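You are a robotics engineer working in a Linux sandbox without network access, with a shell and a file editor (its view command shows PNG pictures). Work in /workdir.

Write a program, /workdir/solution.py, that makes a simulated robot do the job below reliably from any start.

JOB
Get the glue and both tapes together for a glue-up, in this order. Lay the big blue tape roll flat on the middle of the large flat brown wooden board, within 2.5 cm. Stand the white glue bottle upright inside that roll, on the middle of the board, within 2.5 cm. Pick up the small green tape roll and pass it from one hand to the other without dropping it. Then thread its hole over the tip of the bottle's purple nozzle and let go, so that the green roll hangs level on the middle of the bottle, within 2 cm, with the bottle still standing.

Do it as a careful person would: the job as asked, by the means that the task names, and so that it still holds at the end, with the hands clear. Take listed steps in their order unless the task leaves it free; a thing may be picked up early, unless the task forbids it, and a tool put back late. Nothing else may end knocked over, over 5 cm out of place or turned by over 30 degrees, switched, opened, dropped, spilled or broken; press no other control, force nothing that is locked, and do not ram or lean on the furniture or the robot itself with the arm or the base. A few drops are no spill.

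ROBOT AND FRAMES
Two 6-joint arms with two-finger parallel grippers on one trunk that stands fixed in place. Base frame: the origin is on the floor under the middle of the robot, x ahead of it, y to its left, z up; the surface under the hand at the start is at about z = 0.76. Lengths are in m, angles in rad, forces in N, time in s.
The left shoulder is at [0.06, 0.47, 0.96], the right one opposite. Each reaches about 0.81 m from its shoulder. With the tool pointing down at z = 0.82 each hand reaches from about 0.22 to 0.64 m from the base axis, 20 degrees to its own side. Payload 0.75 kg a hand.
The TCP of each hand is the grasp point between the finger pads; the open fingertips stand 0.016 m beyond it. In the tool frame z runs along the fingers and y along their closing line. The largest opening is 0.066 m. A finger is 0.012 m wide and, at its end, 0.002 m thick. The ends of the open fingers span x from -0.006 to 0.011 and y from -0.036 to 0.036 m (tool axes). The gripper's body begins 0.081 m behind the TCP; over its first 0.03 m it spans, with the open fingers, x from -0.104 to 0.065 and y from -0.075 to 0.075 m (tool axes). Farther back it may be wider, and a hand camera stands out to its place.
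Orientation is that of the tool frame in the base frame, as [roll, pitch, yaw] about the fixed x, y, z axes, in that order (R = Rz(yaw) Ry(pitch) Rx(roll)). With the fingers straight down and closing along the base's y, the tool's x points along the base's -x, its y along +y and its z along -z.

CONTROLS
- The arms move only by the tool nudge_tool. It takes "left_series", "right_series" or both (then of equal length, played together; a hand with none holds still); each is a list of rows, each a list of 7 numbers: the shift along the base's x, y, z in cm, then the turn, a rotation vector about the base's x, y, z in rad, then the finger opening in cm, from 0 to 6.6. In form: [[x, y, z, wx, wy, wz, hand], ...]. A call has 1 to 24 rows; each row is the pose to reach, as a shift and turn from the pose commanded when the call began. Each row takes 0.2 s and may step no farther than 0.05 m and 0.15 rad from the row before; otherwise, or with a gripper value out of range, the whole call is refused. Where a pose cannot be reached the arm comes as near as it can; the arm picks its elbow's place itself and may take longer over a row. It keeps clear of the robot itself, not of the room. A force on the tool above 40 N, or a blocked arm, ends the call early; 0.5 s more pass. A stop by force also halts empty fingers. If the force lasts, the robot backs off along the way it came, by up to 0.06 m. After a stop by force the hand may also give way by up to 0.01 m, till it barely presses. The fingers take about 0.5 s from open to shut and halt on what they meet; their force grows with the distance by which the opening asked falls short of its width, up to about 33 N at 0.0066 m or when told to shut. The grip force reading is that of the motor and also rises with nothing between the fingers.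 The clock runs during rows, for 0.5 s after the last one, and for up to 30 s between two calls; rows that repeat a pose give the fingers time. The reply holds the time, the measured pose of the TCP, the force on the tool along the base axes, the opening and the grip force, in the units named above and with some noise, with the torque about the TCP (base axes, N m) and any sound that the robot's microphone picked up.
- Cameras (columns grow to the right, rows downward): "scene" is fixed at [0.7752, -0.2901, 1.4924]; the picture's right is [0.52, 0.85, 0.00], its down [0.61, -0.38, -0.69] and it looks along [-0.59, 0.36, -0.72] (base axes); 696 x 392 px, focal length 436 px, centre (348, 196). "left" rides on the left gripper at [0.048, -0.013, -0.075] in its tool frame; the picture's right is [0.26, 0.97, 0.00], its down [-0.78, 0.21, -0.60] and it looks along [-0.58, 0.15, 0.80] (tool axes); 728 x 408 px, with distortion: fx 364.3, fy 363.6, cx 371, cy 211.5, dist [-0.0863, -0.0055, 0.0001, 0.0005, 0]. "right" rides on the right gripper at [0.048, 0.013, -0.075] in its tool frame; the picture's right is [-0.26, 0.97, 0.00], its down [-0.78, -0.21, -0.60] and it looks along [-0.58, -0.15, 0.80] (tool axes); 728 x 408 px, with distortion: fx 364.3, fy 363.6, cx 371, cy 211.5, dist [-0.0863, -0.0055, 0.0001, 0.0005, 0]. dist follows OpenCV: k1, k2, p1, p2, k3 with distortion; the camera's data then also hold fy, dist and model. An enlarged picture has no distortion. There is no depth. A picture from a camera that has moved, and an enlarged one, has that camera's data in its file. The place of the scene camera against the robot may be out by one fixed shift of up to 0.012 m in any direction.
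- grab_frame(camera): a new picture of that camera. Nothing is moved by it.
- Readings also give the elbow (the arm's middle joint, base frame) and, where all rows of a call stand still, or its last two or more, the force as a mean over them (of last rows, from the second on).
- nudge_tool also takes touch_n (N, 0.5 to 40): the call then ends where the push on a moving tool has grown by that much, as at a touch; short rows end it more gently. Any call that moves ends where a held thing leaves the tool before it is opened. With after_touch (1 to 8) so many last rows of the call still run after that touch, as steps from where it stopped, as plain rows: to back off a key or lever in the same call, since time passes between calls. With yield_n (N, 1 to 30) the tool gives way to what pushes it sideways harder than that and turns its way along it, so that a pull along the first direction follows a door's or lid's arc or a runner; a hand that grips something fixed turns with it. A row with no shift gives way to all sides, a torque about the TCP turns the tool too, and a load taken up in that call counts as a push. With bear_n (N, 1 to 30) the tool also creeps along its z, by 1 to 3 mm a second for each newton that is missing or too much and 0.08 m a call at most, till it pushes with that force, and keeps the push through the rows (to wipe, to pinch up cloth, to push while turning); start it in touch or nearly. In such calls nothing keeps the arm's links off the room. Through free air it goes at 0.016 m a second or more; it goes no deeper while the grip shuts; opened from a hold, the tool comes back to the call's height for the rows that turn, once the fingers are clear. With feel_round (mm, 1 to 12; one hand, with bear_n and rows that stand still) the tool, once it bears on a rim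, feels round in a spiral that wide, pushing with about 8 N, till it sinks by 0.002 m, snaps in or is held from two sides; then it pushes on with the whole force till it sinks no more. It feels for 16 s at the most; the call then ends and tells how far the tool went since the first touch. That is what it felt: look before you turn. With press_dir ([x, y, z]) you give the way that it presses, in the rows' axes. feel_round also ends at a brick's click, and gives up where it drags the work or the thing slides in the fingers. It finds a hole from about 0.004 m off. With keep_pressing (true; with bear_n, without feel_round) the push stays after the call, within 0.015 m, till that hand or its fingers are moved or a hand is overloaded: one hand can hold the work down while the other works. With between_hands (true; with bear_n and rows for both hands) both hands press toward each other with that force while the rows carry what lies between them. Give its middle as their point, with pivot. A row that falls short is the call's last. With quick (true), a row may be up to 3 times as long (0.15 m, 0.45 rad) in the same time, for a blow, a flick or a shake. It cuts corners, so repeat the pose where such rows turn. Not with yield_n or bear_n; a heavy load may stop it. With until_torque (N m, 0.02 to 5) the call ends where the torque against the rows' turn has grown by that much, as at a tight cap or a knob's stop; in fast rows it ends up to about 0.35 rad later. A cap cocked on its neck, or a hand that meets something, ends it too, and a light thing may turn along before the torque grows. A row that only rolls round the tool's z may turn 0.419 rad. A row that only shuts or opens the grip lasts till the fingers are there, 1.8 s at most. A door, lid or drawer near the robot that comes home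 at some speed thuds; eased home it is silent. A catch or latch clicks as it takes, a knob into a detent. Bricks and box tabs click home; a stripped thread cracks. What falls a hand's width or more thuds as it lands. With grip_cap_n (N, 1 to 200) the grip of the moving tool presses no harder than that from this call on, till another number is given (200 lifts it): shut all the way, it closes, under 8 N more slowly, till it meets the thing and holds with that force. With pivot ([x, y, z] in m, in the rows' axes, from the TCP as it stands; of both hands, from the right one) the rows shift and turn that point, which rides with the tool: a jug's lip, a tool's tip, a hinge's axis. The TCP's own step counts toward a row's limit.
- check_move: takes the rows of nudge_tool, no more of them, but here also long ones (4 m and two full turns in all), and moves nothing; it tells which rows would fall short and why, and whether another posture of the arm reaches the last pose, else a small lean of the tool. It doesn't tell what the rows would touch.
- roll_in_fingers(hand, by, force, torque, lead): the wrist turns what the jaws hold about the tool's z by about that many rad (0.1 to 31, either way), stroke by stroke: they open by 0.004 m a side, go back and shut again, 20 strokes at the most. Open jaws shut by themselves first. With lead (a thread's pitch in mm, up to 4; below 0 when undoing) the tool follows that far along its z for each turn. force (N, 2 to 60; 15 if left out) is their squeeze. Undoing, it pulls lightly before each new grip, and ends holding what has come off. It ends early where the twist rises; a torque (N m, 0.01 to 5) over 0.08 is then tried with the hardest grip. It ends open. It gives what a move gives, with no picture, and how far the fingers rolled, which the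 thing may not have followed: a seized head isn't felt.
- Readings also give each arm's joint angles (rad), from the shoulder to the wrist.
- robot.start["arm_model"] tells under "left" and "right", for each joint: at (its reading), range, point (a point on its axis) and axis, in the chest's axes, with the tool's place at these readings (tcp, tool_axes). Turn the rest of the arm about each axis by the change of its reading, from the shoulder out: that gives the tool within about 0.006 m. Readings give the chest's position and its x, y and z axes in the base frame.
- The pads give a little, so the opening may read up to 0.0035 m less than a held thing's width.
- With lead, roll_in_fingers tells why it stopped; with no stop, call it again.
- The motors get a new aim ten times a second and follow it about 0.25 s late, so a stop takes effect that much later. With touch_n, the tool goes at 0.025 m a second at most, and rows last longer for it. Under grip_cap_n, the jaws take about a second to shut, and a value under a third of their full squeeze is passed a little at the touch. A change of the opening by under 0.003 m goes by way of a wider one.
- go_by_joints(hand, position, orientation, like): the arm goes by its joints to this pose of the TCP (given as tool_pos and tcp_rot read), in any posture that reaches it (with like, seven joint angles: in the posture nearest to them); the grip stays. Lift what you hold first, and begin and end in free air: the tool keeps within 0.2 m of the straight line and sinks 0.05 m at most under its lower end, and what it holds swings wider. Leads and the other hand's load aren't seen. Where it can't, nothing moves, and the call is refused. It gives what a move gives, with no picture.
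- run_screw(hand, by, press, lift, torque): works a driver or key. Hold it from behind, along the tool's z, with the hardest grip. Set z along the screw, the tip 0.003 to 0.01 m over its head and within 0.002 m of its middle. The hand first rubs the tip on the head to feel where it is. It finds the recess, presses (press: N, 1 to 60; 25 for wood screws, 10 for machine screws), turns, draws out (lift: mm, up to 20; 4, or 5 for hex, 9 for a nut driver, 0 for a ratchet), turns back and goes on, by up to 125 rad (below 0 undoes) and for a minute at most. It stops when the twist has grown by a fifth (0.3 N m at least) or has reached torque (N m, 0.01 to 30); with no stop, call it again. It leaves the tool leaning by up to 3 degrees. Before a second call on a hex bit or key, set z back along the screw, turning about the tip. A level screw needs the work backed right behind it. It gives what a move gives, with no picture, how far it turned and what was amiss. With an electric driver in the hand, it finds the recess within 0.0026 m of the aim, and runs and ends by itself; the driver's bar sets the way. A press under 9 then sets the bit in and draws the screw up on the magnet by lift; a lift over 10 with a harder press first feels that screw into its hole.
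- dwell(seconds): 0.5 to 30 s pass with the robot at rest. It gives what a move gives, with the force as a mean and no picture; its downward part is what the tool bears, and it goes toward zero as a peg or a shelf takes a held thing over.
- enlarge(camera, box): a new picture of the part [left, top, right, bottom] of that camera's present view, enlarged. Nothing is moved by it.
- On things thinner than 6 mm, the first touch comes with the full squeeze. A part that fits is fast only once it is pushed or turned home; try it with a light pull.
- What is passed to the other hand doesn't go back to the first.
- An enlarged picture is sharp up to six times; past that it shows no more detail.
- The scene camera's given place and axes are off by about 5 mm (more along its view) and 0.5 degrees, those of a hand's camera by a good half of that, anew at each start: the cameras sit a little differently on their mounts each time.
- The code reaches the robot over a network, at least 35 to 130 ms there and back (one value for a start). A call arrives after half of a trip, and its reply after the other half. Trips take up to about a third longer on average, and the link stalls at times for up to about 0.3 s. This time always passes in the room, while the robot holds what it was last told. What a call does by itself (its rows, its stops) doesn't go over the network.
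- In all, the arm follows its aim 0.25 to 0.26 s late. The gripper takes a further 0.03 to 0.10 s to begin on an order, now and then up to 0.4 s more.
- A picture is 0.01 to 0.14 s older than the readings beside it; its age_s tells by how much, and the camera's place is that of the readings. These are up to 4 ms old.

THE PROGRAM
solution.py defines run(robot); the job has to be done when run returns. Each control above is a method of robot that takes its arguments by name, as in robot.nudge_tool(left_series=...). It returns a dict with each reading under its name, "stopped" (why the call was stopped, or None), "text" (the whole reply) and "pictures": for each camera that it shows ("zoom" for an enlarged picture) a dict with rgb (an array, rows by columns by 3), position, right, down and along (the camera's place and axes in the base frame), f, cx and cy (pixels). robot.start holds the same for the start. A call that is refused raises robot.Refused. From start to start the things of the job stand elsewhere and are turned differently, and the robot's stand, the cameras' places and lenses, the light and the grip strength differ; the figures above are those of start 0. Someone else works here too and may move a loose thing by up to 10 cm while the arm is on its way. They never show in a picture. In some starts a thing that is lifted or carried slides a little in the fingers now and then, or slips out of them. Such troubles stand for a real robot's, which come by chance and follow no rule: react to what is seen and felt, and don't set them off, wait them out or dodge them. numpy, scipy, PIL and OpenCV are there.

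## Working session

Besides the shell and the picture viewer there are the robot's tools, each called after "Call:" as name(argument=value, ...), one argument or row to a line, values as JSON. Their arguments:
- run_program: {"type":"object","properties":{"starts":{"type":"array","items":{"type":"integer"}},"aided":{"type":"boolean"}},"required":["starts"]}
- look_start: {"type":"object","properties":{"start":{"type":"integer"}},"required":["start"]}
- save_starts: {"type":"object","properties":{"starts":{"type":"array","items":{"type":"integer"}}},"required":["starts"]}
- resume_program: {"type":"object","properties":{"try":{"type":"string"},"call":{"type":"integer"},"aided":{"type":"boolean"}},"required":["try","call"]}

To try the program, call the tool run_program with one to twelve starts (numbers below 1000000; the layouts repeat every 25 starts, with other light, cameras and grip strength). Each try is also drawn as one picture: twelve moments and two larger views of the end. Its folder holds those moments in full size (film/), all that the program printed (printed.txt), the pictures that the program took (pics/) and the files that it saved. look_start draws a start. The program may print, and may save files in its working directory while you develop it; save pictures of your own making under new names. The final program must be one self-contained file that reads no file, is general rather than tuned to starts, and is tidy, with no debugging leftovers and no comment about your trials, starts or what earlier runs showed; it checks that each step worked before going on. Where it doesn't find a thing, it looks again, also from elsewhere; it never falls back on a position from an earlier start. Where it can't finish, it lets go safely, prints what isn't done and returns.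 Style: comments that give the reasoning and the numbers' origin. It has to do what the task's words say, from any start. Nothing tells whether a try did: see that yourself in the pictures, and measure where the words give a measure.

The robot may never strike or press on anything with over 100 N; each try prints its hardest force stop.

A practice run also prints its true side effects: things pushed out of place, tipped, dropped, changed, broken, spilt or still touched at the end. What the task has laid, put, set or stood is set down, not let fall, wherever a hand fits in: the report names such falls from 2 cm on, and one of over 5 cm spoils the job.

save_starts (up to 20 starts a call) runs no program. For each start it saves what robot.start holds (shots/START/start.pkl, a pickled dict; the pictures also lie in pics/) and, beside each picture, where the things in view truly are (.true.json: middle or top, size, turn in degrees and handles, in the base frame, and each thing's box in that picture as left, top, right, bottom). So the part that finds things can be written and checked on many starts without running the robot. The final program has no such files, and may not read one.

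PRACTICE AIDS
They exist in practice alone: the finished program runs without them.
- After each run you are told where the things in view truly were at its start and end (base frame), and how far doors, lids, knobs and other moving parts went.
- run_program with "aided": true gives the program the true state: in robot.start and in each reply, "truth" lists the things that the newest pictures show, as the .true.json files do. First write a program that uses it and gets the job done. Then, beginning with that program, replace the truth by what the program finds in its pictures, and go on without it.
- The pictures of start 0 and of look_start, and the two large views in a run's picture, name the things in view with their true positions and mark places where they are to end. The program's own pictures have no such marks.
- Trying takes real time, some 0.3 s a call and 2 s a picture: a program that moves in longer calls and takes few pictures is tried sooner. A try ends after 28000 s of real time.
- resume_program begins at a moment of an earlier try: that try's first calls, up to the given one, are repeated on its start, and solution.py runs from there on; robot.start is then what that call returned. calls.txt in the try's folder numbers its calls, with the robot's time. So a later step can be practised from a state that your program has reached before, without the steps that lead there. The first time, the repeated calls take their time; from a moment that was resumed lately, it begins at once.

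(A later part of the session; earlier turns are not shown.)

```bash
cd /workdir; cat dev/src/d_arm.py dev/src/e_world.py
```

```text
# ---------------------------------------------------------------------------------------------
# The arms. Lengths and ranges are those of robot.start["arm_model"]: a waist, two pitch joints
# and a wrist whose three axes meet, so the joints for a pose follow in closed form.
# ---------------------------------------------------------------------------------------------

SIDE = {"left": -1.0, "right": 1.0}         # the left arm's waist and rolls count the other way round
SHOULDER = {hand: np.array([0.06, -0.47 * SIDE[hand], 0.96]) for hand in HANDS}
UPPER, BEND = np.hypot(0.05955, 0.3), np.arctan2(0.05955, 0.3)     # the upper arm is cranked
FORE, HAND = 0.3, 0.1997
LOW = np.array([-3.05, -1.81, 0.04, -2.96, -1.83, -2.96])
HIGH = np.array([3.05, 1.22, 3.10, 2.96, 2.19, 2.96])
TOOL_AXES = rot_y(np.pi / 2)                # the tool frame when the hand points straight ahead
FINGERTIP = 0.016                           # how far the fingertips stand beyond the TCP


class Trouble(Exception):
    """A step did not go as planned; the job goes on from whatever is then seen."""


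def links(hand, q):
    """Elbow, wrist and tool pose for the joints q."""
    waist = rot_z(SIDE[hand] * q[0])
    elbow = SHOULDER[hand] + waist @ rot_y(q[1] + BEND) @ (UPPER * UP)
    fore = waist @ rot_y(q[1] + q[2] - np.pi / 2)
    wrist = elbow + FORE * fore[:, 0]
    axes = fore @ rot_x(SIDE[hand] * q[3]) @ rot_y(q[4]) @ rot_x(SIDE[hand] * q[5]) @ TOOL_AXES
    return elbow, wrist, pose(wrist + HAND * axes[:, 2], axes)


def tool_at(hand, q):
    return links(hand, q)[2]


def joints_for(hand, T):
    """The joints for a tool pose, elbow up, with the wrist bent either way; none if out of reach."""
    wrist = T[:3, 3] - HAND * T[:3, 2] - SHOULDER[hand]
    span = norm(wrist)
    if not 0.1 < span < UPPER + FORE - 0.002:
        return []
    shoulder = (np.arctan2(norm(wrist[:2]), wrist[2]) - BEND
                - np.arccos((UPPER ** 2 + span ** 2 - FORE ** 2) / (2 * UPPER * span)))
    elbow = np.pi + BEND - np.arccos((UPPER ** 2 + FORE ** 2 - span ** 2) / (2 * UPPER * FORE))
    M = (rot_z(heading(wrist)) @ rot_y(shoulder + elbow - np.pi / 2)).T @ T[:3, :3] @ TOOL_AXES.T
    return [np.array([SIDE[hand] * heading(wrist), shoulder, elbow, SIDE[hand] * np.arctan2(k * M[1, 0], -k * M[2, 0]),
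                      k * np.arccos(np.clip(M[0, 0], -1, 1)), SIDE[hand] * np.arctan2(k * M[0, 1], k * M[0, 2])])
            for k in (1, -1)]


def tool_axes(azimuth, tilt, spin=0.0):
    """Fingers that lean from straight down toward the azimuth, spun about themselves. With no
    spin they close level and the camera is on the low side."""
    return rot_z(azimuth) @ rot_y(np.pi / 2 - tilt) @ rot_x(spin) @ TOOL_AXES


def dense(corners):
    """Postures on the straight lines between the corners, 0.12 rad apart at most."""
    return [corners[0]] + [q for a, b in zip(corners, corners[1:])
                           for q in np.linspace(a, b, int(np.abs(b - a).max() / 0.12) + 2)[1:]]


def dead_band(hand, q):
    """How far each joint's aim lies from the joint while it moves down and while it moves up:
    sag and friction, in mrad, measured against the levers of upper arm, forearm and hand."""
    upper, fore = UPPER * np.sin(q[1] + BEND), FORE * np.sin(q[1] + q[2])
    tool = HAND * tool_at(hand, q)[:3, 2] @ rot_z(SIDE[hand] * q[0])[:, 0]
    down = [-2.7, -15.2 - 91.6 * upper - 42.9 * fore - 16.1 * tool, -0.4 - 47.9 * fore - 5.4 * tool, -4, -3 - 17 * tool, -4]
    up = [2.7, -2 - 20 * upper + 5 * fore, 7 - 23.9 * fore - 3.7 * tool, 4, 4 - 19 * tool, 4]
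    return np.array([down, up]) * 1e-3


def finger_distance(p, opening):
    """Distance to the fingers, in the tool frame: wedges that thicken outward from their tips."""
    back, out = FINGERTIP - p[..., 2], np.abs(p[..., 1]) - opening / 2
    grown = np.clip(back, 0, 0.1)
    return outside(np.maximum(-back, back - 0.1), np.maximum(-out, 0.82 * (out - np.minimum(0.003 + 0.7 * grown, 0.036))),
                   np.abs(p[..., 0] - 0.002) - 0.005 - 0.17 * grown)


# Balls (x, y, z, radius in the tool frame) that fill the gripper's body as it is described:
# the rail, the block on the -x side, the camera and the wrist.
BODY_BALLS = np.array([[x, y, -0.096, 0.021] for x in (-0.014, 0.014) for y in (-0.056, -0.02, 0.02, 0.056)]
                      + [[-0.055, 0, -0.112, 0.028], [-0.08, 0, -0.108, 0.03], [0.048, 0.013, -0.088, 0.02],
                         [0.048, -0.013, -0.088, 0.02], [0, 0, -0.13, 0.036], [0, 0, -0.165, 0.036]])


def finger_balls(opening):
    return np.array([[0.002, side * (opening / 2 + out), z, radius] for side in (-1, 1) for out, z, radius in
                     ((0.003, 0.011, 0.005), (0.007, 0.0, 0.008), (0.012, -0.015, 0.012), (0.017, -0.036, 0.018),
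                      (0.017, -0.062, 0.018))])


class Arm:
    """One arm. Its true joints differ from its readings by `offset`, and its true tool pose from
    that of the true joints by the small move `rest`; pictures keep both up to date. Postures
    outside this class are always true joints."""

    def __init__(self, robot, hand):
        self.robot, self.hand = robot, hand
        self.offset, self.rest = np.zeros(6), np.zeros(6)
        self.bias = np.zeros(6)             # what a load adds to the dead band
        self.grip = OPEN                    # the opening last asked for
        self.take(robot.start)
        self.aim = self.read.copy()         # the joints of the pose that the robot was last told

    def take(self, reply):
        joints = np.delete(reply[self.hand + "_joint angles"], 2)     # the third of the seven is no joint
        self.read_pose = pose(reply[self.hand + "_tool_pos"],
                              Rotation.from_euler("xyz", reply[self.hand + "_tcp_rot"]).as_matrix())
        # The tool's position reads more steadily than the joints do, so it sets the first three.
        for _ in range(2):
            slip = self.read_pose[:3, 3] - tool_at(self.hand, joints)[:3, 3]
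            joints[:3] += np.linalg.lstsq(self.jacobian(joints)[:3, :3], slip, rcond=0.05)[0]
        self.read, self.width = joints, reply[self.hand + "_width"]

    @property
    def q(self):
        return self.read + self.offset

    def tool(self, q=None):
        return moved(tool_at(self.hand, self.q if q is None else q), self.rest)

    def jacobian(self, q):
        T = tool_at(self.hand, q)
        return np.stack([move_between(T, tool_at(self.hand, q + 1e-5 * e)) for e in np.eye(6)], 1) / 1e-5

    def calibrate(self, T, change):
        """Makes the model agree with the seen tool pose, of which `change` in the joints is a part."""
        self.offset = self.offset + change
        self.rest = move_between(tool_at(self.hand, self.q), T)

    def postures(self, T):
        return [q for q in joints_for(self.hand, moved(T, -self.rest)) if self.margins(q).min() > 0]

    def margins(self, q):
        return np.minimum(q - self.offset - LOW, HIGH - q + self.offset)

    def line(self, q, *goals, step=0.02):
        """The postures along straight lines from q through the tool poses, or None if the arm
        cannot follow them without a jump."""
        path = [q]
        for goal in goals:
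            start = self.tool(path[-1])
            move = move_between(start, goal)
            count = int(max(norm(move[:3]) / step, norm(move[3:]) / (4 * step))) + 1
            for share in np.arange(1, count + 1) / count:
                near = [q for q in self.postures(moved(start, share * move)) if np.abs(q - path[-1]).max() < 0.3 + 5 * step]
                if not near:
                    return None
                path.append(near[0])
        return path

    def balls(self, q, opening):
        """Balls that fill the fingers, the gripper's body and the arm's links, in the base frame."""
        elbow, wrist, _ = links(self.hand, q)
        hand = np.vstack([finger_balls(opening), BODY_BALLS])
        rods = np.vstack([np.linspace(wrist, elbow, 8), np.linspace(elbow, SHOULDER[self.hand], 7)[1:]])
        return np.vstack([np.c_[to_world(self.tool(q), hand[:, :3]), hand[:, 3]], np.c_[rods, np.full(len(rods), 0.04)]])

    def send(self, aims):
        """Plays joint aims as rows of nudge_tool, none of them over its limits of 5 cm and 0.15 rad."""
        poses = []
        for before, aim in zip([self.aim, *aims], aims):
            move = move_between(tool_at(self.hand, before), tool_at(self.hand, aim))
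            count = int(max(norm(move[:3]) / 0.04, norm(move[3:]) / 0.12)) + 1
            poses += list(np.linspace(before, aim, count + 1)[1:])
        for first in range(0, len(poses), 24):
            start, chunk = tool_at(self.hand, self.aim), poses[first:first + 24]
            rows = [(np.r_[move_between(start, tool_at(self.hand, aim)), self.grip] * [100, 100, 100, 1, 1, 1, 100])
                    .round(5).tolist() for aim in chunk]
            self.call(self.robot.nudge_tool, chunk[-1], **{self.hand + "_series": rows})

    def call(self, control, aim, **arguments):
        try:
            reply = control(**arguments)
        except self.robot.Refused as refusal:
            raise Trouble(f"the {self.hand} arm refused a move: {refusal}") from refusal
        self.aim = aim
        self.take(reply)
        if reply["stopped"]:
            raise self.halted(f"stopped: {reply['stopped']}")

    def halted(self, why):
        """After a move that ended early, the aim is about where the arm has got to."""
        self.aim = self.read + dead_band(self.hand, self.read).mean(0)
        return Trouble(f"the {self.hand} arm {why}")

    def follow(self, path, speed):
        """Moves along postures, easing in and out. Each joint is aimed past its goal by the edge
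        of its dead band, which brings the tool to within a millimetre or two."""
        path = np.array(path) - self.offset
        moves = [(move_between(tool_at(self.hand, a), tool_at(self.hand, b)), b - a) for a, b in zip(path, path[1:])]
        # A radian of the tool's turn takes as long as 0.2 m, and one of a single joint as 0.15 m.
        way = np.cumsum([0] + [max(norm(m[:3]), 0.2 * norm(m[3:]), 0.15 * np.abs(step).max(), 1e-6) for m, step in moves])
        count = int(1.5 * way[-1] / (0.2 * speed)) + 2
        shares = (1 - np.cos(np.pi * np.arange(1, count + 1) / count)) / 2
        at, aim, aims = self.read, self.aim, []
        for q in np.stack([np.interp(shares * way[-1], way, joint) for joint in path.T], 1):
            driven = np.abs(q - at) > 0.001
            down, up = dead_band(self.hand, q) + self.bias
            aim, at = np.where(driven, q + np.where(q > at, up, down), aim), np.where(driven, q, at)
            aims.append(aim)
        driven = aim != self.aim
        self.send(aims + [aim])
        miss = at - self.read
        if np.abs(miss).max() > 0.15:
            raise self.halted("did not follow its path")
        self.bias = np.clip(self.bias + 0.5 * miss * driven, -0.012, 0.012)

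    def glide(self, *goals, speed=0.06):
        path = self.line(self.q, *goals, step=0.01)
        if path is None:
            raise Trouble(f"the {self.hand} arm cannot reach its goal from here")
        self.follow(path, speed)

    def sweep(self, corners, speed):
        """Goes straight in joint space from corner to corner."""
        with suppress(Trouble):
            self.jump(self.aim)                 # rows only add to the robot's aim; this sets it anew
        for bent_up, part in itertools.groupby(corners, key=lambda q: q[4] > 0):
            part = list(part)
            if bent_up != (self.q[4] > 0):      # rows would stall where the wrist is straight
                self.jump(part[0] - self.offset)
            self.follow(dense([self.q, *part]), speed)

    def jump(self, aim):
        T = tool_at(self.hand, aim)
        self.call(self.robot.go_by_joints, aim, hand=self.hand, position=T[:3, 3].tolist(),
                  orientation=roll_pitch_yaw(T), like=np.insert(aim, 2, 0).tolist())

    def fingers(self, opening):
        """Sets the opening, with rows that stand still to give the fingers their second."""
        self.grip, self.bias = float(np.clip(opening, 0, OPEN)), np.zeros(6)
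        self.send([self.aim] * 5)


# ---------------------------------------------------------------------------------------------
# What is known of the world: one pose each for the scene camera, the hands and the things,
# with a common covariance that moves widen and pictures narrow.
# ---------------------------------------------------------------------------------------------

# The robot's own stand, as measured on it: the plate that bears the arms, their feet and the mast.
PLATE_Z = 0.8325
PLATE_LOW, PLATE_HIGH = (-0.26, -0.62, BENCH_Z), (0.16, 0.62, PLATE_Z)
FOOT_LOW, FOOT_HIGH = (-0.15, 0.39, PLATE_Z), (0.13, 0.55, 0.92)        # of the left arm
MAST = np.array([[-0.21, 0.0, 0.84], [-0.21, 0.0, 1.6]])

# How far the true joints lie off their readings (rad); this stays much the same during a job.
JOINT_SPREAD = np.array([0.012, 0.012, 0.012, 0.045, 0.035, 0.045])

# Straight edges of the open fingers as the left camera sees them (tool frame, mm; mirrored for
# the right), each with the finger on its right, and how much each counts.
FINGER_EDGES = np.array([[[12.8, -58.6, -19.5], [7.6, -36.3, 17.4]], [[6.7, -33.8, 18.4], [-1.1, -33.7, 18.4]],
                         [[-0.6, -32.7, 9.0], [-6.1, -32.8, -47.6]], [[-12.8, 33.7, -35.2], [-2.0, 33.1, 10.0]],
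                         [[-0.7, 34.6, 18.7], [6.0, 34.5, 18.6]], [[8.3, 37.4, 17.3], [6.2, 65.9, -8.2]]]) / 1000
FINGER_WEIGHTS = (1, 0.5, 1, 1, 0.5, 1)


def stand_distance(p):
    mirrored = np.c_[p[:, 0], np.abs(p[:, 1]), p[:, 2]]
    return np.min([box_distance(p, PLATE_LOW, PLATE_HIGH), box_distance(mirrored, FOOT_LOW, FOOT_HIGH),
                   rod_distance(p, *MAST, 0.035)], 0)


def ball_distance(p, balls):
    return (norm(p[:, None] - balls[:, :3]) - balls[:, 3]).min(1)


def spreads(across=0.0, height=0.0, tilt=0.0, turn=0.0):
    """Standard deviations of a pose: in m across and in height, in degrees of tilt and of turn."""
    return np.array([across, across, height, tilt * DEG, tilt * DEG, turn * DEG])


def mount_shift(hand, view):
    """How far a hand camera sits off its given place, from where the dark open fingers show."""
    mirror = np.array([1, -SIDE[hand], 1])
    shift = np.zeros(3)
    for half, step, blur in ((10, 1, 2.5), (1.25, 0.25, 1.2)):
        shade = np.log(cv2.GaussianBlur(view.rgb.mean(2), (0, 0), blur) + 0.08)
        slope = np.dstack(np.gradient(shade)[::-1]).astype(np.float32)
        shifts = shift + np.array(list(itertools.product(np.arange(-half, half + step / 2, step), repeat=3))) / 1000
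        score = 0
        for edge, weight in zip(FINGER_EDGES * mirror, FINGER_WEIGHTS):
            pixels, _ = view.project(view.mount, np.linspace(*edge, 20) - shifts[:, None])
            dx, dy = (pixels[:, -1] - pixels[:, 0]).mean(0) * mirror[1]
< truncated lines 287-301 >
...d
        self.synced = {}                    # hand: its joint readings and their levers when last carried forward
        # The scene camera's spread is its stated error.
        self.put("scene", self.poses["scene"], spreads(0.009, 0.009, 0.5, 0.5))
        for hand, arm in self.arms.items():
            self.mounts[hand] = inverse(arm.read_pose) @ camera_pose(self.lenses[hand])
            self.synced[hand] = arm.read, arm.jacobian(arm.q)
            self.put(hand, arm.tool(), spreads(0.004, 0.004, 0.6, 0.6))
            self.loosen_joints(hand, 1.0)

    def things(self):
        return [name for name in SHAPES if name in self.poses and name not in self.lost]

    def load(self, hand):
        return [name for name in self.held if self.held[name] == hand]

    def put(self, name, T, spread):
        """Sets a body's pose anew, apart from all that was known of it."""
        self.poses[name] = T
        self.covariance[SLOT[name]] = self.covariance[:, SLOT[name]] = 0
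        self.covariance[SLOT[name], SLOT[name]] = np.diag(spread ** 2)

    def loosen(self, name, spread, about=None):
        """Allows for an unseen move of a body, with all that it carries, about a point."""
        about = self.poses[name][:3, 3] if about is None else about
        G = np.zeros((len(self.covariance), 6))
        for body in [name] + self.load(name):
            G[SLOT[body]] = lever(self.poses[body][:3, 3] - about)
        self.covariance = self.covariance + G * spread ** 2 @ G.T

    def loosen_joints(self, hand, share):
        """Allows for an arm's joints lying further off their readings, by a share of what is usual."""
        G = np.zeros((len(self.covariance), 6))
        G[SLOT[hand + " joints"]] = np.eye(6)
        for body in [hand] + self.load(hand):
            G[SLOT[body]] = lever((self.poses[body] - self.poses[hand])[:3, 3]) @ self.synced[hand][1]
        self.covariance = self.covariance + G * (share * JOINT_SPREAD) ** 2 @ G.T

    def sync(self):
        """Carries the hands, what they hold and their doubts forward to the newest readings."""
        for hand, arm in self.arms.items():
            (read, levers), old, new = self.synced[hand], self.poses[hand], arm.tool()
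            self.synced[hand] = arm.read, arm.jacobian(arm.q)
            same, F = np.eye(len(self.covariance)), np.eye(len(self.covariance))
            F[SLOT[hand], SLOT[hand + " joints"]] = self.synced[hand][1] - levers
            for thing in self.load(hand):
                in_hand = same[SLOT[thing]] - lever((self.poses[thing] - old)[:3, 3]) @ same[SLOT[hand]]
                self.poses[thing] = new @ np.linalg.inv(old) @ self.poses[thing]
                F[SLOT[thing]] = (lever((self.poses[thing] - new)[:3, 3]) @ F[SLOT[hand]]
                                  + np.kron(np.eye(2), new[:3, :3] @ old[:3, :3].T) @ in_hand)
            self.poses[hand], self.covariance = new, F @ self.covariance @ F.T
            # What the joints' offsets leave unexplained is about 4 mm and half a degree on a long move.
            share = min(norm(arm.read - read) / 1.5, 1.0)
            self.loosen(hand, share * spreads(0.004, 0.004, 0.6, 0.6))
            self.loosen_joints(hand, 0.15 * share)

    def calibrate_mounts(self):
        for hand, arm in self.arms.items():
            if arm.width < OPEN - 0.001:
                arm.fingers(OPEN)
            self.mounts[hand] = shifted(self.mounts[hand], mount_shift(hand, self.photograph(hand)))

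    def photograph(self, camera, points=None):
        """An enlarged picture of the part of a camera's view that holds the points (or of all of
        it); None if they are out of its sight, or too far from a hand. Enlarged pictures are sharp and free of distortion."""
        lens = self.lenses[camera]
        size = np.array(lens["rgb"].shape[1::-1], float)
        low, high = np.zeros(2), size
        if points is not None:
            p = to_local(self.poses[camera] @ self.mounts[camera], points)
            if p[:, 2].max() < 0.02 or (camera in HANDS and norm(p).min() > 0.8):
                return None
            plane = np.clip(p[:, :2] / np.maximum(p[:, 2:], 0.02), -1.2, 1.2)
            pixels = [lens["cx"], lens["cy"]] + lens["f"] * plane * (1 + lens.get("dist", [0])[0] * norm(plane)[:, None] ** 2)
            low, high = np.maximum(pixels.min(0), low), np.minimum(pixels.max(0), high)
            if (high - low).min() < 12:
                return None
            half = size / 2 * max(((high - low) / size).max(), 1 / 6)       # sharp up to six times
            middle = np.clip((low + high) / 2, half, size - half)
            low, high = middle - half, middle + half
        reply = self.robot.enlarge(camera=camera, box=np.r_[low, high].round().astype(int).tolist())
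        return View(reply["pictures"]["zoom"], camera, self.mounts[camera])

    def views_of(self, names):
        points = []
        for name in names:
            shape = SHAPES[name]
            r = shape.radius + 0.012
            points.append(to_world(self.poses[name], np.array(list(itertools.product((-r, r), (-r, r), (-0.01, shape.height + 0.01))))))
        views = [self.photograph(camera, np.vstack(points)) for camera in ("scene", *HANDS)]
        return [view for view in views if view]

    def solids(self, poses, view, name):
        """Distance functions of whatever may stand between a camera and a thing."""
        solids = [stand_distance]
        solids += [lambda p, other=other: SHAPES[other].distance(to_local(poses[other], p))
                   for other in self.things() if other != name]
        for hand, arm in self.arms.items():
            solids.append(lambda p, arm=arm: finger_distance(to_local(poses[arm.hand], p), arm.width) - 0.001)
            if hand != view.carrier:
                solids.append(lambda p, balls=arm.balls(arm.q, arm.width)[10:]: ball_distance(p, balls))
        sight = np.linspace(to_world(poses[name], UP * SHAPES[name].height / 2), view.camera(poses)[:3, 3], 30)
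        size = np.hypot(SHAPES[name].radius, SHAPES[name].height / 2)
        return [solid for solid in solids if (solid(sight) - np.linspace(size, 0, 30)).min() < 0.02]

    def accept(self, poses, covariance):
        """Takes fitted poses over; the joints' offsets follow as far as they are bound up with them."""
        seen = np.r_[tuple(SLOT[name] for name in poses)]
        change = np.concatenate([move_between(self.poses[name], T) for name, T in poses.items()])
        change = self.covariance[:, seen] @ np.linalg.solve(self.covariance[np.ix_(seen, seen)], change)
        self.poses, self.covariance = dict(poses), (covariance + covariance.T) / 2
        for hand, arm in self.arms.items():
            arm.calibrate(poses[hand], change[SLOT[hand + " joints"]])

    def note_drops(self):
        """Fingers that have shut to under 4 mm hold none of the things any more."""
        self.sync()
        for name in [name for name, hand in self.held.items() if self.arms[hand].width < 0.004]:
            del self.held[name]
            self.lost.add(name)

    def look(self, *names, afresh=False):
        """Measures all that the three cameras show around the named things (with none named,
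        around all); afresh, it allows that someone has moved them. One that is not where it
        was is sought; Trouble if a named one is not found."""
        self.note_drops()
        for name in self.lost.intersection(names):
            raise Trouble(f"the {LABELS[name]} is lost")
        self.loosen("scene", spreads(0.0002, 0.0002, 0.01, 0.01))
        for hand in HANDS:
            self.loosen(hand, spreads(0.0005, 0.0005, 0.2, 0.2))
        for name in self.things():
            if name in self.held:           # it may have slid or turned between the fingers
                self.loosen(name, spreads(0.002, 0.002, 3, 3), self.poses[self.held[name]][:3, 3])
            elif afresh and name in (names or SHAPES):
                self.loosen(name, spreads(0.018, 0.0001, 0.05, 10))
            else:
                self.loosen(name, spreads(0.001, 0.0001, 0.05, 1))

        views = self.views_of(names or self.things())
        poses, covariance, support = fit(self.poses, self.covariance, views, self.things(), self.solids)
        gone = [name for name in self.things() if missing(support, name, name in names)]
        for name in gone:
            if not self.search(name) and name in names:
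                self.lost |= {name} - set(self.held)
                raise Trouble(f"the {LABELS[name]} is not where it was")
        if gone:
            views = self.views_of(names or self.things())
            poses, covariance, support = fit(self.poses, self.covariance, views, self.things(), self.solids)
        # If one view misses a thing that another shows clearly, a hand may be elsewhere than thought.
        for hand in HANDS:
            if any(possible > max(40, 2.2 * found) and clear(support, name) and hand in (view.carrier, self.held.get(name))
                   for (view, name), (found, possible) in support.items()):
                before = self.covariance
                self.loosen_joints(hand, 1.5)
                second = fit(self.poses, self.covariance, views, self.things(), self.solids)
                if sum(second[2].values())[0] > sum(support.values())[0] + 40:
                    poses, covariance, support = second
                else:
                    self.covariance = before
        self.accept(poses, covariance)

    def search(self, name, views=None):
        """Seeks a thing in the whole of all views; each guess is tried on enlarged pictures, first
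        as resting squarely, then as askew. True if it is found."""
        self.sync()
        before = dict(self.poses), self.covariance.copy()
        for T, squarely in self.guesses(name, views):
            self.put(name, T, spreads(0.015))
            close_ups = self.views_of([name])
            for spread in [spreads(0.015, 0.0005, 0.2, 20)] * squarely + [spreads(0.015, 0.01, 15, 20)]:
                self.put(name, T, spread)
                poses, covariance, support = fit(self.poses, self.covariance, close_ups, [name], self.solids)
                if clear(support, name):
                    self.accept(poses, covariance)
                    self.lost.discard(name)
                    return True
            self.poses, self.covariance = dict(before[0]), before[1].copy()
        return False

    def search_lost(self):
        """True if no thing is lost any more. The board comes first, since the others may lie on it."""
        views = self.lost and [self.photograph(camera) for camera in ("scene", *HANDS)]
        return all([self.search(name, views) for name in ("board", "blue", "bottle", "green") if name in self.lost])

    def guesses(self, name, views):
        """Poses that a thing may have, the likeliest first, and whether it would rest on something flat."""
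        if name in self.held:
            T, pivot = self.poses[name], self.poses[self.held[name]][:3, 3]
            hanging = pose(axes=levelled(T)[:3, :3])
            yield from ((T, False), (shifted(hanging, pivot - to_world(hanging, to_local(T, pivot))), False))
            return
        views = views or [self.photograph(camera) for camera in ("scene", *HANDS)]
        last, shape = self.poses.get(name), SHAPES[name]
        if last is not None and name == "green" and "bottle" in self.things():
            seat = self.poses["bottle"] @ pose(UP * GREEN_SEAT)
            if norm((seat - last)[:2, 3]) < 0.03:
                yield seat, False
        yield from ((T, True) for T in self.candidates(name, views, shape.upright))
        if last is not None:
            yield last, False
            yield from ((T, True) for T in self.candidates(name, views, shape.fallen))

    def floor(self, name, point):
        """The height of what a thing would rest on at a point."""
        tops = [BENCH_Z] + [PLATE_Z] * (box_distance(np.r_[point[:2], BENCH_Z], PLATE_LOW, PLATE_HIGH) <= 0).item()
        for other in BASES[name] & set(self.things()) - set(self.held):
            top = self.poses[other][2, 3] + SHAPES[other].height
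            if SHAPES[other].distance(to_local(self.poses[other], np.r_[point[:2], top])) < 0.005:
                tops.append(top)
        return max(tops)

    def candidates(self, name, views, stances):
        """The three places with a thing's colour where its shape, in one of the stances, fits best."""
        shape, ranked = SHAPES[name], []
        levels = [BENCH_Z, PLATE_Z] + [self.poses[other][2, 3] + SHAPES[other].height for other in BASES[name] & set(self.things())]
        for view, level, stance in itertools.product(views, levels, stances):
            camera, mark = view.camera(self.poses), to_world(stance, shape.mark)
            eye = camera[:3, 3]

            def under(pixels):
                rays = np.c_[(pixels - view.centre) / view.f, np.ones(len(pixels))] @ camera[:3, :3].T
                return eye + rays * (level + mark[2] - eye[2]) / np.minimum(rays[:, 2:], -1e-6) - mark

            spots = under(np.argwhere(view.colour(shape.colour)[::2, ::2] > 0.5)[:, ::-1] * 2)
            spots = spots[np.minimum(*(norm(spots - SHOULDER[hand]) for hand in HANDS)) < 1.0]
            cells, counts = np.unique((spots[:, :2] / 0.04).round(), axis=0, return_counts=True)
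            for cell, count in zip(cells * 0.04, counts):
                pixel, depth = view.project(camera, np.r_[cell, level] + mark)
                # The board fills whole cells; a roll or a cap has 1 square cm of colour in one at least.
                if count * (2 * depth / view.f) ** 2 < (6e-4 if name == "board" else 1e-4):
                    continue
                if level > BENCH_Z and max(self.floor(name, cell + step) for step in oval(0.03, 0.03, 0, count=6)[:, :2]) < level:
                    continue
                shift, score = match(view, {**self.poses, name: shifted(stance, np.r_[cell, level])}, name, 0.035 * view.f / depth, 0.003)
                spot = under(pixel + shift[None])[0]
                ranked.append((score - 0.2 * (abs(self.floor(name, spot) - level) > 0.001), shifted(stance, spot)))
        best = []
        for score, T in sorted(ranked, key=lambda entry: -entry[0]):
            if score > 0.3 and all(norm(T[:3, 3] - other[:3, 3]) > 0.05 for other in best):
                best.append(T)
        return best[:3]


def clear(support, name):
    """Whether some view shows a thing beyond doubt."""
    return any(thing == name and found > max(0.65 * possible, 25) for (_, thing), (found, possible) in support.items())


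def missing(support, name, needed):
    """Whether the views that should show a thing do not. One that is needed must be in some view."""
    found, possible = sum((counts for (_, thing), counts in support.items() if thing == name), np.zeros(2))
    return not clear(support, name) and (found < max(0.45 * possible, 8) if needed else possible > max(40, 3 * found))
```

```bash
cd /workdir; sed -n 44,72p dev/src/e_world.py; cat dev/src/f_plan.py
```

```text
    for half, step, blur in ((10, 1, 2.5), (1.25, 0.25, 1.2)):
        shade = np.log(cv2.GaussianBlur(view.rgb.mean(2), (0, 0), blur) + 0.08)
        slope = np.dstack(np.gradient(shade)[::-1]).astype(np.float32)
        shifts = shift + np.array(list(itertools.product(np.arange(-half, half + step / 2, step), repeat=3))) / 1000
        score = 0
        for edge, weight in zip(FINGER_EDGES * mirror, FINGER_WEIGHTS):
            pixels, _ = view.project(view.mount, np.linspace(*edge, 20) - shifts[:, None])
            dx, dy = (pixels[:, -1] - pixels[:, 0]).mean(0) * mirror[1]
            score = score + weight * np.tanh(sample(slope, pixels) @ [dy, -dx] / np.hypot(dx, dy) * 6 * blur).mean(1)
        shift = shifts[score.argmax()]
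    return shift


class World:
    def __init__(self, robot):
        self.robot = robot
        self.arms = {hand: Arm(robot, hand) for hand in HANDS}
        self.lenses = robot.start["pictures"]
        self.poses = {"scene": camera_pose(self.lenses["scene"])}
        self.mounts = {"scene": np.eye(4)}
        self.covariance = 1e-8 * np.eye(6 * len(UNKNOWNS))
        self.held = {}                      # thing: the hand that carries it
        self.lost = set(SHAPES)             # the things that have yet to be found
        self.synced = {}                    # hand: its joint readings and their levers when last carried forward
        # The scene camera's spread is its stated error.
        self.put("scene", self.poses["scene"], spreads(0.009, 0.009, 0.5, 0.5))
        for hand, arm in self.arms.items():
            self.mounts[hand] = inverse(arm.read_pose) @ camera_pose(self.lenses[hand])
            self.synced[hand] = arm.read, arm.jacobian(arm.q)


# ---------------------------------------------------------------------------------------------
# Planning: every thing that is carried is round where it is held, so a grasp may be turned about
# the thing's axis, at the pick and again at the goal. All turns are tried, and weighed by how
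# easy they are on the arm and how much room they leave.
# ---------------------------------------------------------------------------------------------

TURNS = np.arange(24) * 15 * DEG
CLUTTER_Z = BENCH_Z + 0.05      # the brush and the cloth stay under this; they are not sought
OVER_NOZZLE = 0.071             # this far over its seat, the green roll clears the nozzle by 18 mm
RELAY_COST = 25                 # weighs an extra pick and placing like a joint that is almost at its stop


class Grasp:
    """The tool's pose in a thing's frame, where it comes from, the opening it comes with, the
    width it should close on, and how far off it may be."""

    def __init__(self, tool, entry, opening, width, cost=0.0, play=0.004):
        self.tool, self.entry, self.opening, self.width, self.cost, self.play = tool, entry, opening, width, cost, play

    def turned(self, angle):
        R = rot_z(angle)
        return Grasp(pose(axes=R) @ self.tool, R @ self.entry, self.opening, self.width, self.cost, self.play)

    def stations(self, T):
        """Tool poses on the way to a thing at T: where the camera sees it whole and a hand that is
        2 cm off still misses it, just short of it, and around it."""
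        near = shifted(self.tool, self.entry)
        return [T @ shifted(near, -0.07 * near[:3, 2]), T @ near, T @ self.tool]


def wall_grasps(roll):
    """One finger in the hole, one outside, the tips 4 mm over the roll's underside. The hand may
    lean along the wall to reach farther."""
    thickness = roll.radius - roll.hole
    for tilt, side in itertools.product(np.array([0, 15, 30, 45]) * DEG, (1, -1)):
        place = [roll.wall, -side * 0.006 * np.sin(tilt), 0.004 + FINGERTIP * np.cos(tilt) + 0.005 * np.sin(tilt)]
        yield Grasp(pose(place, tool_axes(side * np.pi / 2, tilt)), UP * (roll.height + 0.012),
                    thickness + 0.7 * roll.hole + 0.008, thickness, (tilt / 0.5) ** 2)


def cap_grasps(bottle):
    """Across the stiff cap: the bottle then hangs plumb and is not squeezed."""
    for tilt, spin in itertools.product(np.array([30, 45, 60, 75]) * DEG, (0, np.pi)):
        axes = tool_axes(0, tilt, spin)
        place = UP * bottle.cap[:2, 0].mean() - (0.002 + 0.004 * np.cos(tilt)) * axes[:, 2] - 0.002 * axes[:, 0]
        yield Grasp(pose(place, axes), -0.045 * axes[:, 2], OPEN, 2 * bottle.cap[0, 1], ((tilt - 1.0) / 0.4) ** 2)


def face_grasps(roll, gap=0.013):
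    """From the side, with a gap to each of the two flat faces, the tips 2.5 mm short of the hole:
    this leaves the hole free for the cap. It needs the roll to be in the air."""
    for spin in (np.pi / 2, -np.pi / 2):
        axes = tool_axes(0, np.pi / 2, spin)
        place = np.array([-roll.hole - 0.0025 - FINGERTIP, 0, roll.height / 2]) - 0.002 * axes[:, 0]
        yield Grasp(pose(place, axes), -0.025 * axes[:, 2], roll.height + 2 * gap, roll.height, play=gap / 3)


def rim_grasps(roll):
    """Across the whole green roll, which leaves the hole free too and works on the bench. The
    fingers have only 2 mm to spare, so they come in level and guide the roll between them."""
    for tilt, spin in itertools.product(np.array([30, 45]) * DEG, (0, np.pi)):
        axes = tool_axes(0, tilt, spin)
        place = UP * (0.005 + 0.005 * np.sin(tilt)) + (0.004 - FINGERTIP) * axes[:, 2] + UP * 0.004 * np.cos(tilt)
        yield Grasp(pose(place, axes), np.array([-0.035, 0, 0]), OPEN, 2 * roll.radius, play=0.0015)


def askew(bottle, tool):
    """Grows as a hand comes at the bottle other than square on to one of its broad faces."""
    return (tool[:3, 2] @ bottle[:3, 0] / 0.2) ** 2


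def strain(arm, q):
    """Grows as a joint nears its stop, the elbow gets straight or the two rolls get in line: there
    the arm could not make the corrections that the pictures will ask for."""
    short = np.r_[0.4 - arm.margins(q), 1.4 * (BEND + 0.75 - q[2]), 0.5 - abs(q[4])]
    return ((np.maximum(short, 0) / 0.15) ** 2).sum()


def ball_gap(balls, others):
    return (ball_distance(balls[:, :3], others) - balls[:, 3]).min()


def sight_gap(eye, point, balls):
    return (rod_distance(balls[:, :3], point, eye, 0) - balls[:, 3]).min()


class Planner:
    def __init__(self, world):
        self.world = world

    def room(self, balls, touched=(), gone=()):
        """The least gap between an arm's balls and the stand, the bench or a thing. The fingers
        (the first ten balls) may meet what is `touched`; what is `gone` counts for nothing."""
        poses, hand = self.world.poses, balls[:-6]
        gaps = [(stand_distance(hand[:, :3]) - hand[:, 3]).min(), (hand[10:, 2] - hand[10:, 3]).min() - BENCH_Z - 0.02]
        for name in self.world.things():
            if name not in gone:
                part = hand[10:] if name in touched else hand
                gaps.append((SHAPES[name].distance(to_local(poses[name], part[:, :3])) - part[:, 3]).min())
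        return min(gaps)

    def options(self, arm, stations, opening, touched=(), gone=(), watched=None):
        """(cost, postures) for each way in which the arm can pass through the tool poses."""
        for q in arm.postures(stations[0]):
            chain = [q]
            for T in stations[1:]:
                chain += [p for p in arm.postures(T) if np.abs(p - chain[-1]).max() < 1.0][:1]
            if len(chain) < len(stations):
                continue
            balls = [arm.balls(q, opening) for q in chain]
            room = min(self.room(b, touched, gone) for b in balls)
            if room > 0.002:
                over_clutter = (balls[-1][10:, 2] - balls[-1][10:, 3]).min() - CLUTTER_Z
                cost = (max(strain(arm, q) for q in chain) + (max(0.03 - room, 0) / 0.008) ** 2
                        + (max(0.025 - over_clutter, 0) / 0.015) ** 2 + 0.1 * (chain[-1][3:] ** 2).sum())
                if watched is not None:
                    cost += 3 * ramp(sight_gap(self.world.poses["scene"][:3, 3], watched, balls[-1][10:]), 0.04, 0.0)
                yield cost, chain

    def picks(self, arm, name, grasp, T=None):
        """(cost, postures, turned grasp) for a thing, cheapest first."""
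        gone = () if T is None else (name,)
        T = self.world.poses[name] if T is None else T
        found = [(cost + grasp.cost, chain, turned) for turned in map(grasp.turned, TURNS)
                 for cost, chain in self.options(arm, turned.stations(T), turned.opening, (name,), gone)]
        return sorted(found, key=lambda option: option[0])

    def placings(self, arm, name, grip, site, hover):
        """(cost, postures) for bringing a thing, level, from `hover` over a site down on to it,
        with the tool at `grip` in the thing's frame; cheapest first."""
        found = []
        for turn in TURNS:
            T = pose(site, rot_z(turn)) @ grip
            found += self.options(arm, [shifted(T, UP * hover), T], 0.04, SHAPES, (name,), site + UP * 0.02)
        return sorted(found, key=lambda option: option[0])

    def threadings(self, arm, site):
        """(cost, tool pose) for each way in which an arm can put the green roll on a site."""
        return [(cost, arm.tool(chain[-1])) for grasp in face_grasps(SHAPES["green"])
                for cost, chain in self.placings(arm, "green", grasp.tool, site, OVER_NOZZLE)]

    def passing(self, site):
        """The easiest way to get the green roll on to a site: the arm that picks it up, its grasp
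        and postures, and the arm that puts it on. If only one arm reaches both the roll and the
        site, that one does both, and first lays the roll where the other can pick it up."""
        arms, plans = list(self.world.arms.values()), []
        ends = [(min([cost for cost, _ in self.threadings(arm, site)], default=np.inf), arm) for arm in arms]
        for giver, grasp in itertools.product(arms, wall_grasps(SHAPES["green"])):
            for (first, chain, turned), (second, taker) in itertools.product(self.picks(giver, "green", grasp)[:1], ends):
                plans.append((first + second + RELAY_COST * (giver is taker), giver, turned, chain, taker))
        cost, *plan = min(plans, key=lambda plan: plan[0], default=[np.inf])
        if cost == np.inf:
            raise Trouble("the arms cannot bring the green roll to the bottle")
        return plan

    def transfer(self, name, grasps, site, hover, arms, awkward):
        """The best (arm, grasp, postures at the pick, postures at the site) for moving a thing.
        awkward(thing's pose, tool's pose) is what the way that they face at the site costs."""
        plans = []
        for arm, grasp in itertools.product(arms, grasps):
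            picks = self.picks(arm, name, grasp)[:12]
            for second, end in self.placings(arm, name, grasp.tool, site, hover)[:12] if picks else []:
                tool = arm.tool(end[-1])
                plans += [(first + second + 0.3 * np.abs(start[-1] - end[0]).sum() + awkward(tool @ inverse(turned.tool), tool),
                           arm, turned, start, end) for first, start, turned in picks]
        for _, arm, grasp, start, end in sorted(plans, key=lambda plan: plan[0])[:200]:
            if name != "bottle" or next(self.level_ways(arm, start[-1], end[0]), None):
                return arm, grasp, start, end
        raise Trouble(f"no free arm can bring the {LABELS[name]} to its place")

    @staticmethod
    def level_ways(arm, start, goal):
        """Ways up, across and down that do not tip what is carried, the lowest first."""
        a, b = arm.tool(start), arm.tool(goal)
        for rise in (0.0, 0.02, 0.05, 0.1, 0.15, 0.2):
            z = max(a[2, 3], b[2, 3]) + rise
            path = arm.line(start, shifted(a, UP * (z - a[2, 3])), shifted(b, UP * (z - b[2, 3])), b)
            if path and np.abs(path[-1] - goal).max() < 0.1 and min(abs(q[4]) for q in path) > 0.15:
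                yield path

    @staticmethod
    def joint_ways(arm, start, goal):
        """Ways that are straight in joint space, the arm more and more raised. Where the wrist
        has to bend the other way, it does so alone, in a short leg of its own."""
        shoulder, wrist = np.eye(6)[[1, 4]]
        for first, last in ((0, 0), (0.25, 0), (0, 0.25), (0.25, 0.25), (0.6, 0.25), (0.25, 0.6), (0.6, 0.6), (1.0, 1.0)):
            a, b = start - first * shoulder, goal - last * shoulder
            flip = [a + (b - a) * a[4] / (a[4] - b[4]) + 0.3 * np.sign(q[4]) * wrist for q in (a, b) if a[4] * b[4] < 0]
            if min(arm.margins(a)[1], arm.margins(b)[1]) > 0.05:
                yield [start, a, *flip, b, goal]

    def gap(self, arm, q):
        """The least gap in a posture, for the arm and its load, also to the other arm and the clutter."""
        world, other = self.world, self.world.arms[OTHER[arm.hand]]
        load, others, balls, T = world.load(arm.hand), other.balls(other.q, other.width), arm.balls(q, arm.width), arm.tool(q)
        gaps = [self.room(balls, gone=load), ball_gap(balls, others), T[2, 3] - FINGERTIP - CLUTTER_Z + 0.02]
        for name in load:
            corners = np.vstack([part for _, part in SHAPES[name].parts])[::4]
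            points = to_world(T @ inverse(world.poses[arm.hand]) @ world.poses[name], corners)
            gaps += [points[:, 2].min() - CLUTTER_Z + 0.02, stand_distance(points).min(), ball_distance(points, others).min()]
            gaps += [SHAPES[thing].distance(to_local(world.poses[thing], points)).min() for thing in world.things() if thing != name]
        return min(gaps)

    def way(self, arm, goals):
        """A way with 3 cm of room to the first of the postures that has one, else the roomiest.
        Near its ends, which may be tight by design, the gaps count for more."""
        load, best = self.world.load(arm.hand), (0.008, None)
        for goal in goals:
            ends = [arm.tool(q)[:3, 3] for q in (arm.q, goal)]
            for way in itertools.chain(self.level_ways(arm, arm.q, goal) if load else (),
                                       self.joint_ways(arm, arm.q, goal) if load != ["bottle"] else ()):
                room = min(self.gap(arm, q) + max(0.03 - 0.5 * norm(arm.tool(q)[:3, 3] - ends).min(), 0) for q in dense(way))
                if room > 0.03:
                    return way
                best = max(best, (room, way), key=lambda option: option[0])
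        if best[1] is None:
            raise Trouble(f"the {arm.hand} arm finds no clear way")
        return best[1]

    def perches(self, arm, site, busy):
        """The best postures from which an idle arm's camera sees a site, out of the way of the other arm's
        postures `busy` and out of the scene camera's sight of the things."""
        other, eye, found = self.world.arms[OTHER[arm.hand]], self.world.poses["scene"][:3, 3], []
        others, last = np.vstack([other.balls(q, OPEN) for q in busy]), other.balls(busy[-1], 0.03)[10:]
        toward = heading(site - SHOULDER[arm.hand])
        for swing, out, z in itertools.product(np.arange(-75, 76, 25) * DEG, (0.24, 0.32, 0.42), (1.06, 1.16)):
            place = np.r_[SHOULDER[arm.hand][:2], z] + rot_z(toward + swing)[:, 0] * out
            # The free part of the picture lies 25 degrees off the fingers' direction.
            tilt = np.arctan2(norm((site - place)[:2]), z - site[2]) - 25 * DEG
            for q in arm.postures(pose(place, tool_axes(heading(site - place), tilt))):
                balls = arm.balls(q, OPEN)
                room = min(self.room(balls), ball_gap(balls, others))
                hides = sum(ramp(sight_gap(eye, point, balls), 0.08, 0.02) for point in
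                            [site, site] + [self.world.poses[name][:3, 3] for name in self.world.things()])
                # Two cameras fix a place best when they look at it from different sides.
                alike = ((place - site) @ (eye - site) / norm(place - site) / norm(eye - site)) ** 2
                found.append((strain(arm, q) + (max(0.1 - room, 0) / 0.015) ** 2 + 2 * hides + 4 * alike
                              + 6 * ramp(sight_gap(place, site, last), 0.06, 0.0) + 3 * norm(place - site)
                              + 0.3 * np.abs(q - arm.q).sum(), q))
        return [q for _, q in sorted(found, key=lambda option: option[0])[:6]]

    def meeting(self, giver, taker, site):
        """Where and how the green roll changes hands: (giver's posture, taker's postures, grasp).
        It stays near where it was picked up, so that there is something under it."""
        T, plans = self.world.poses["green"], []
        grip = inverse(T) @ giver.tool()
        way = ((site + SHOULDER[taker.hand]) / 2 - T[:3, 3]) * [1, 1, 0]
        grasps = [(grasp, sorted([(cost + askew(self.world.poses["bottle"], taker.tool(chain[-1])), chain) for cost, chain
                                  in self.placings(taker, "green", grasp.tool, site, OVER_NOZZLE)], key=lambda option: option[0]))
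                  for grasp in face_grasps(SHAPES["green"])]
        for distance, rise in itertools.product((0, 0.08, 0.16, 0.24, 0.32), (0.10, 0.16)):
            place = T[:3, 3] + way / norm(way) * distance + UP * rise
            offers = [(cost, chain[0], turn) for turn in TURNS[::2] for cost, chain in
                      self.options(giver, [pose(place, rot_z(turn)) @ grip], 0.04, gone=("green",))]
            for grasp, placings in grasps:
                takes = self.picks(taker, "green", grasp, pose(place))[:5] if placings else []
                for (first, q, turn), (second, chain, turned) in itertools.product(offers, takes):
                    gap = ball_gap(taker.balls(chain[-1], grasp.opening), giver.balls(q, 0.03))
                    body_gap = ball_gap(taker.balls(chain[-1], grasp.opening)[10:], giver.balls(q, 0.03)[10:])
                    cost = (first + second + placings[0][0] + 5 * distance + 10 * rise + (max(0.012 - gap, 0) / 0.003) ** 2
                            + (max(0.05 - body_gap, 0) / 0.012) ** 2 + 0.3 * np.abs(chain[-1] - placings[0][1][0]).sum())
                    plans.append((cost, q, chain, turned.turned(-turn)))
        if not plans:
            raise Trouble("the hands find no place to meet")
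        return min(plans, key=lambda plan: plan[0])[1:]
```

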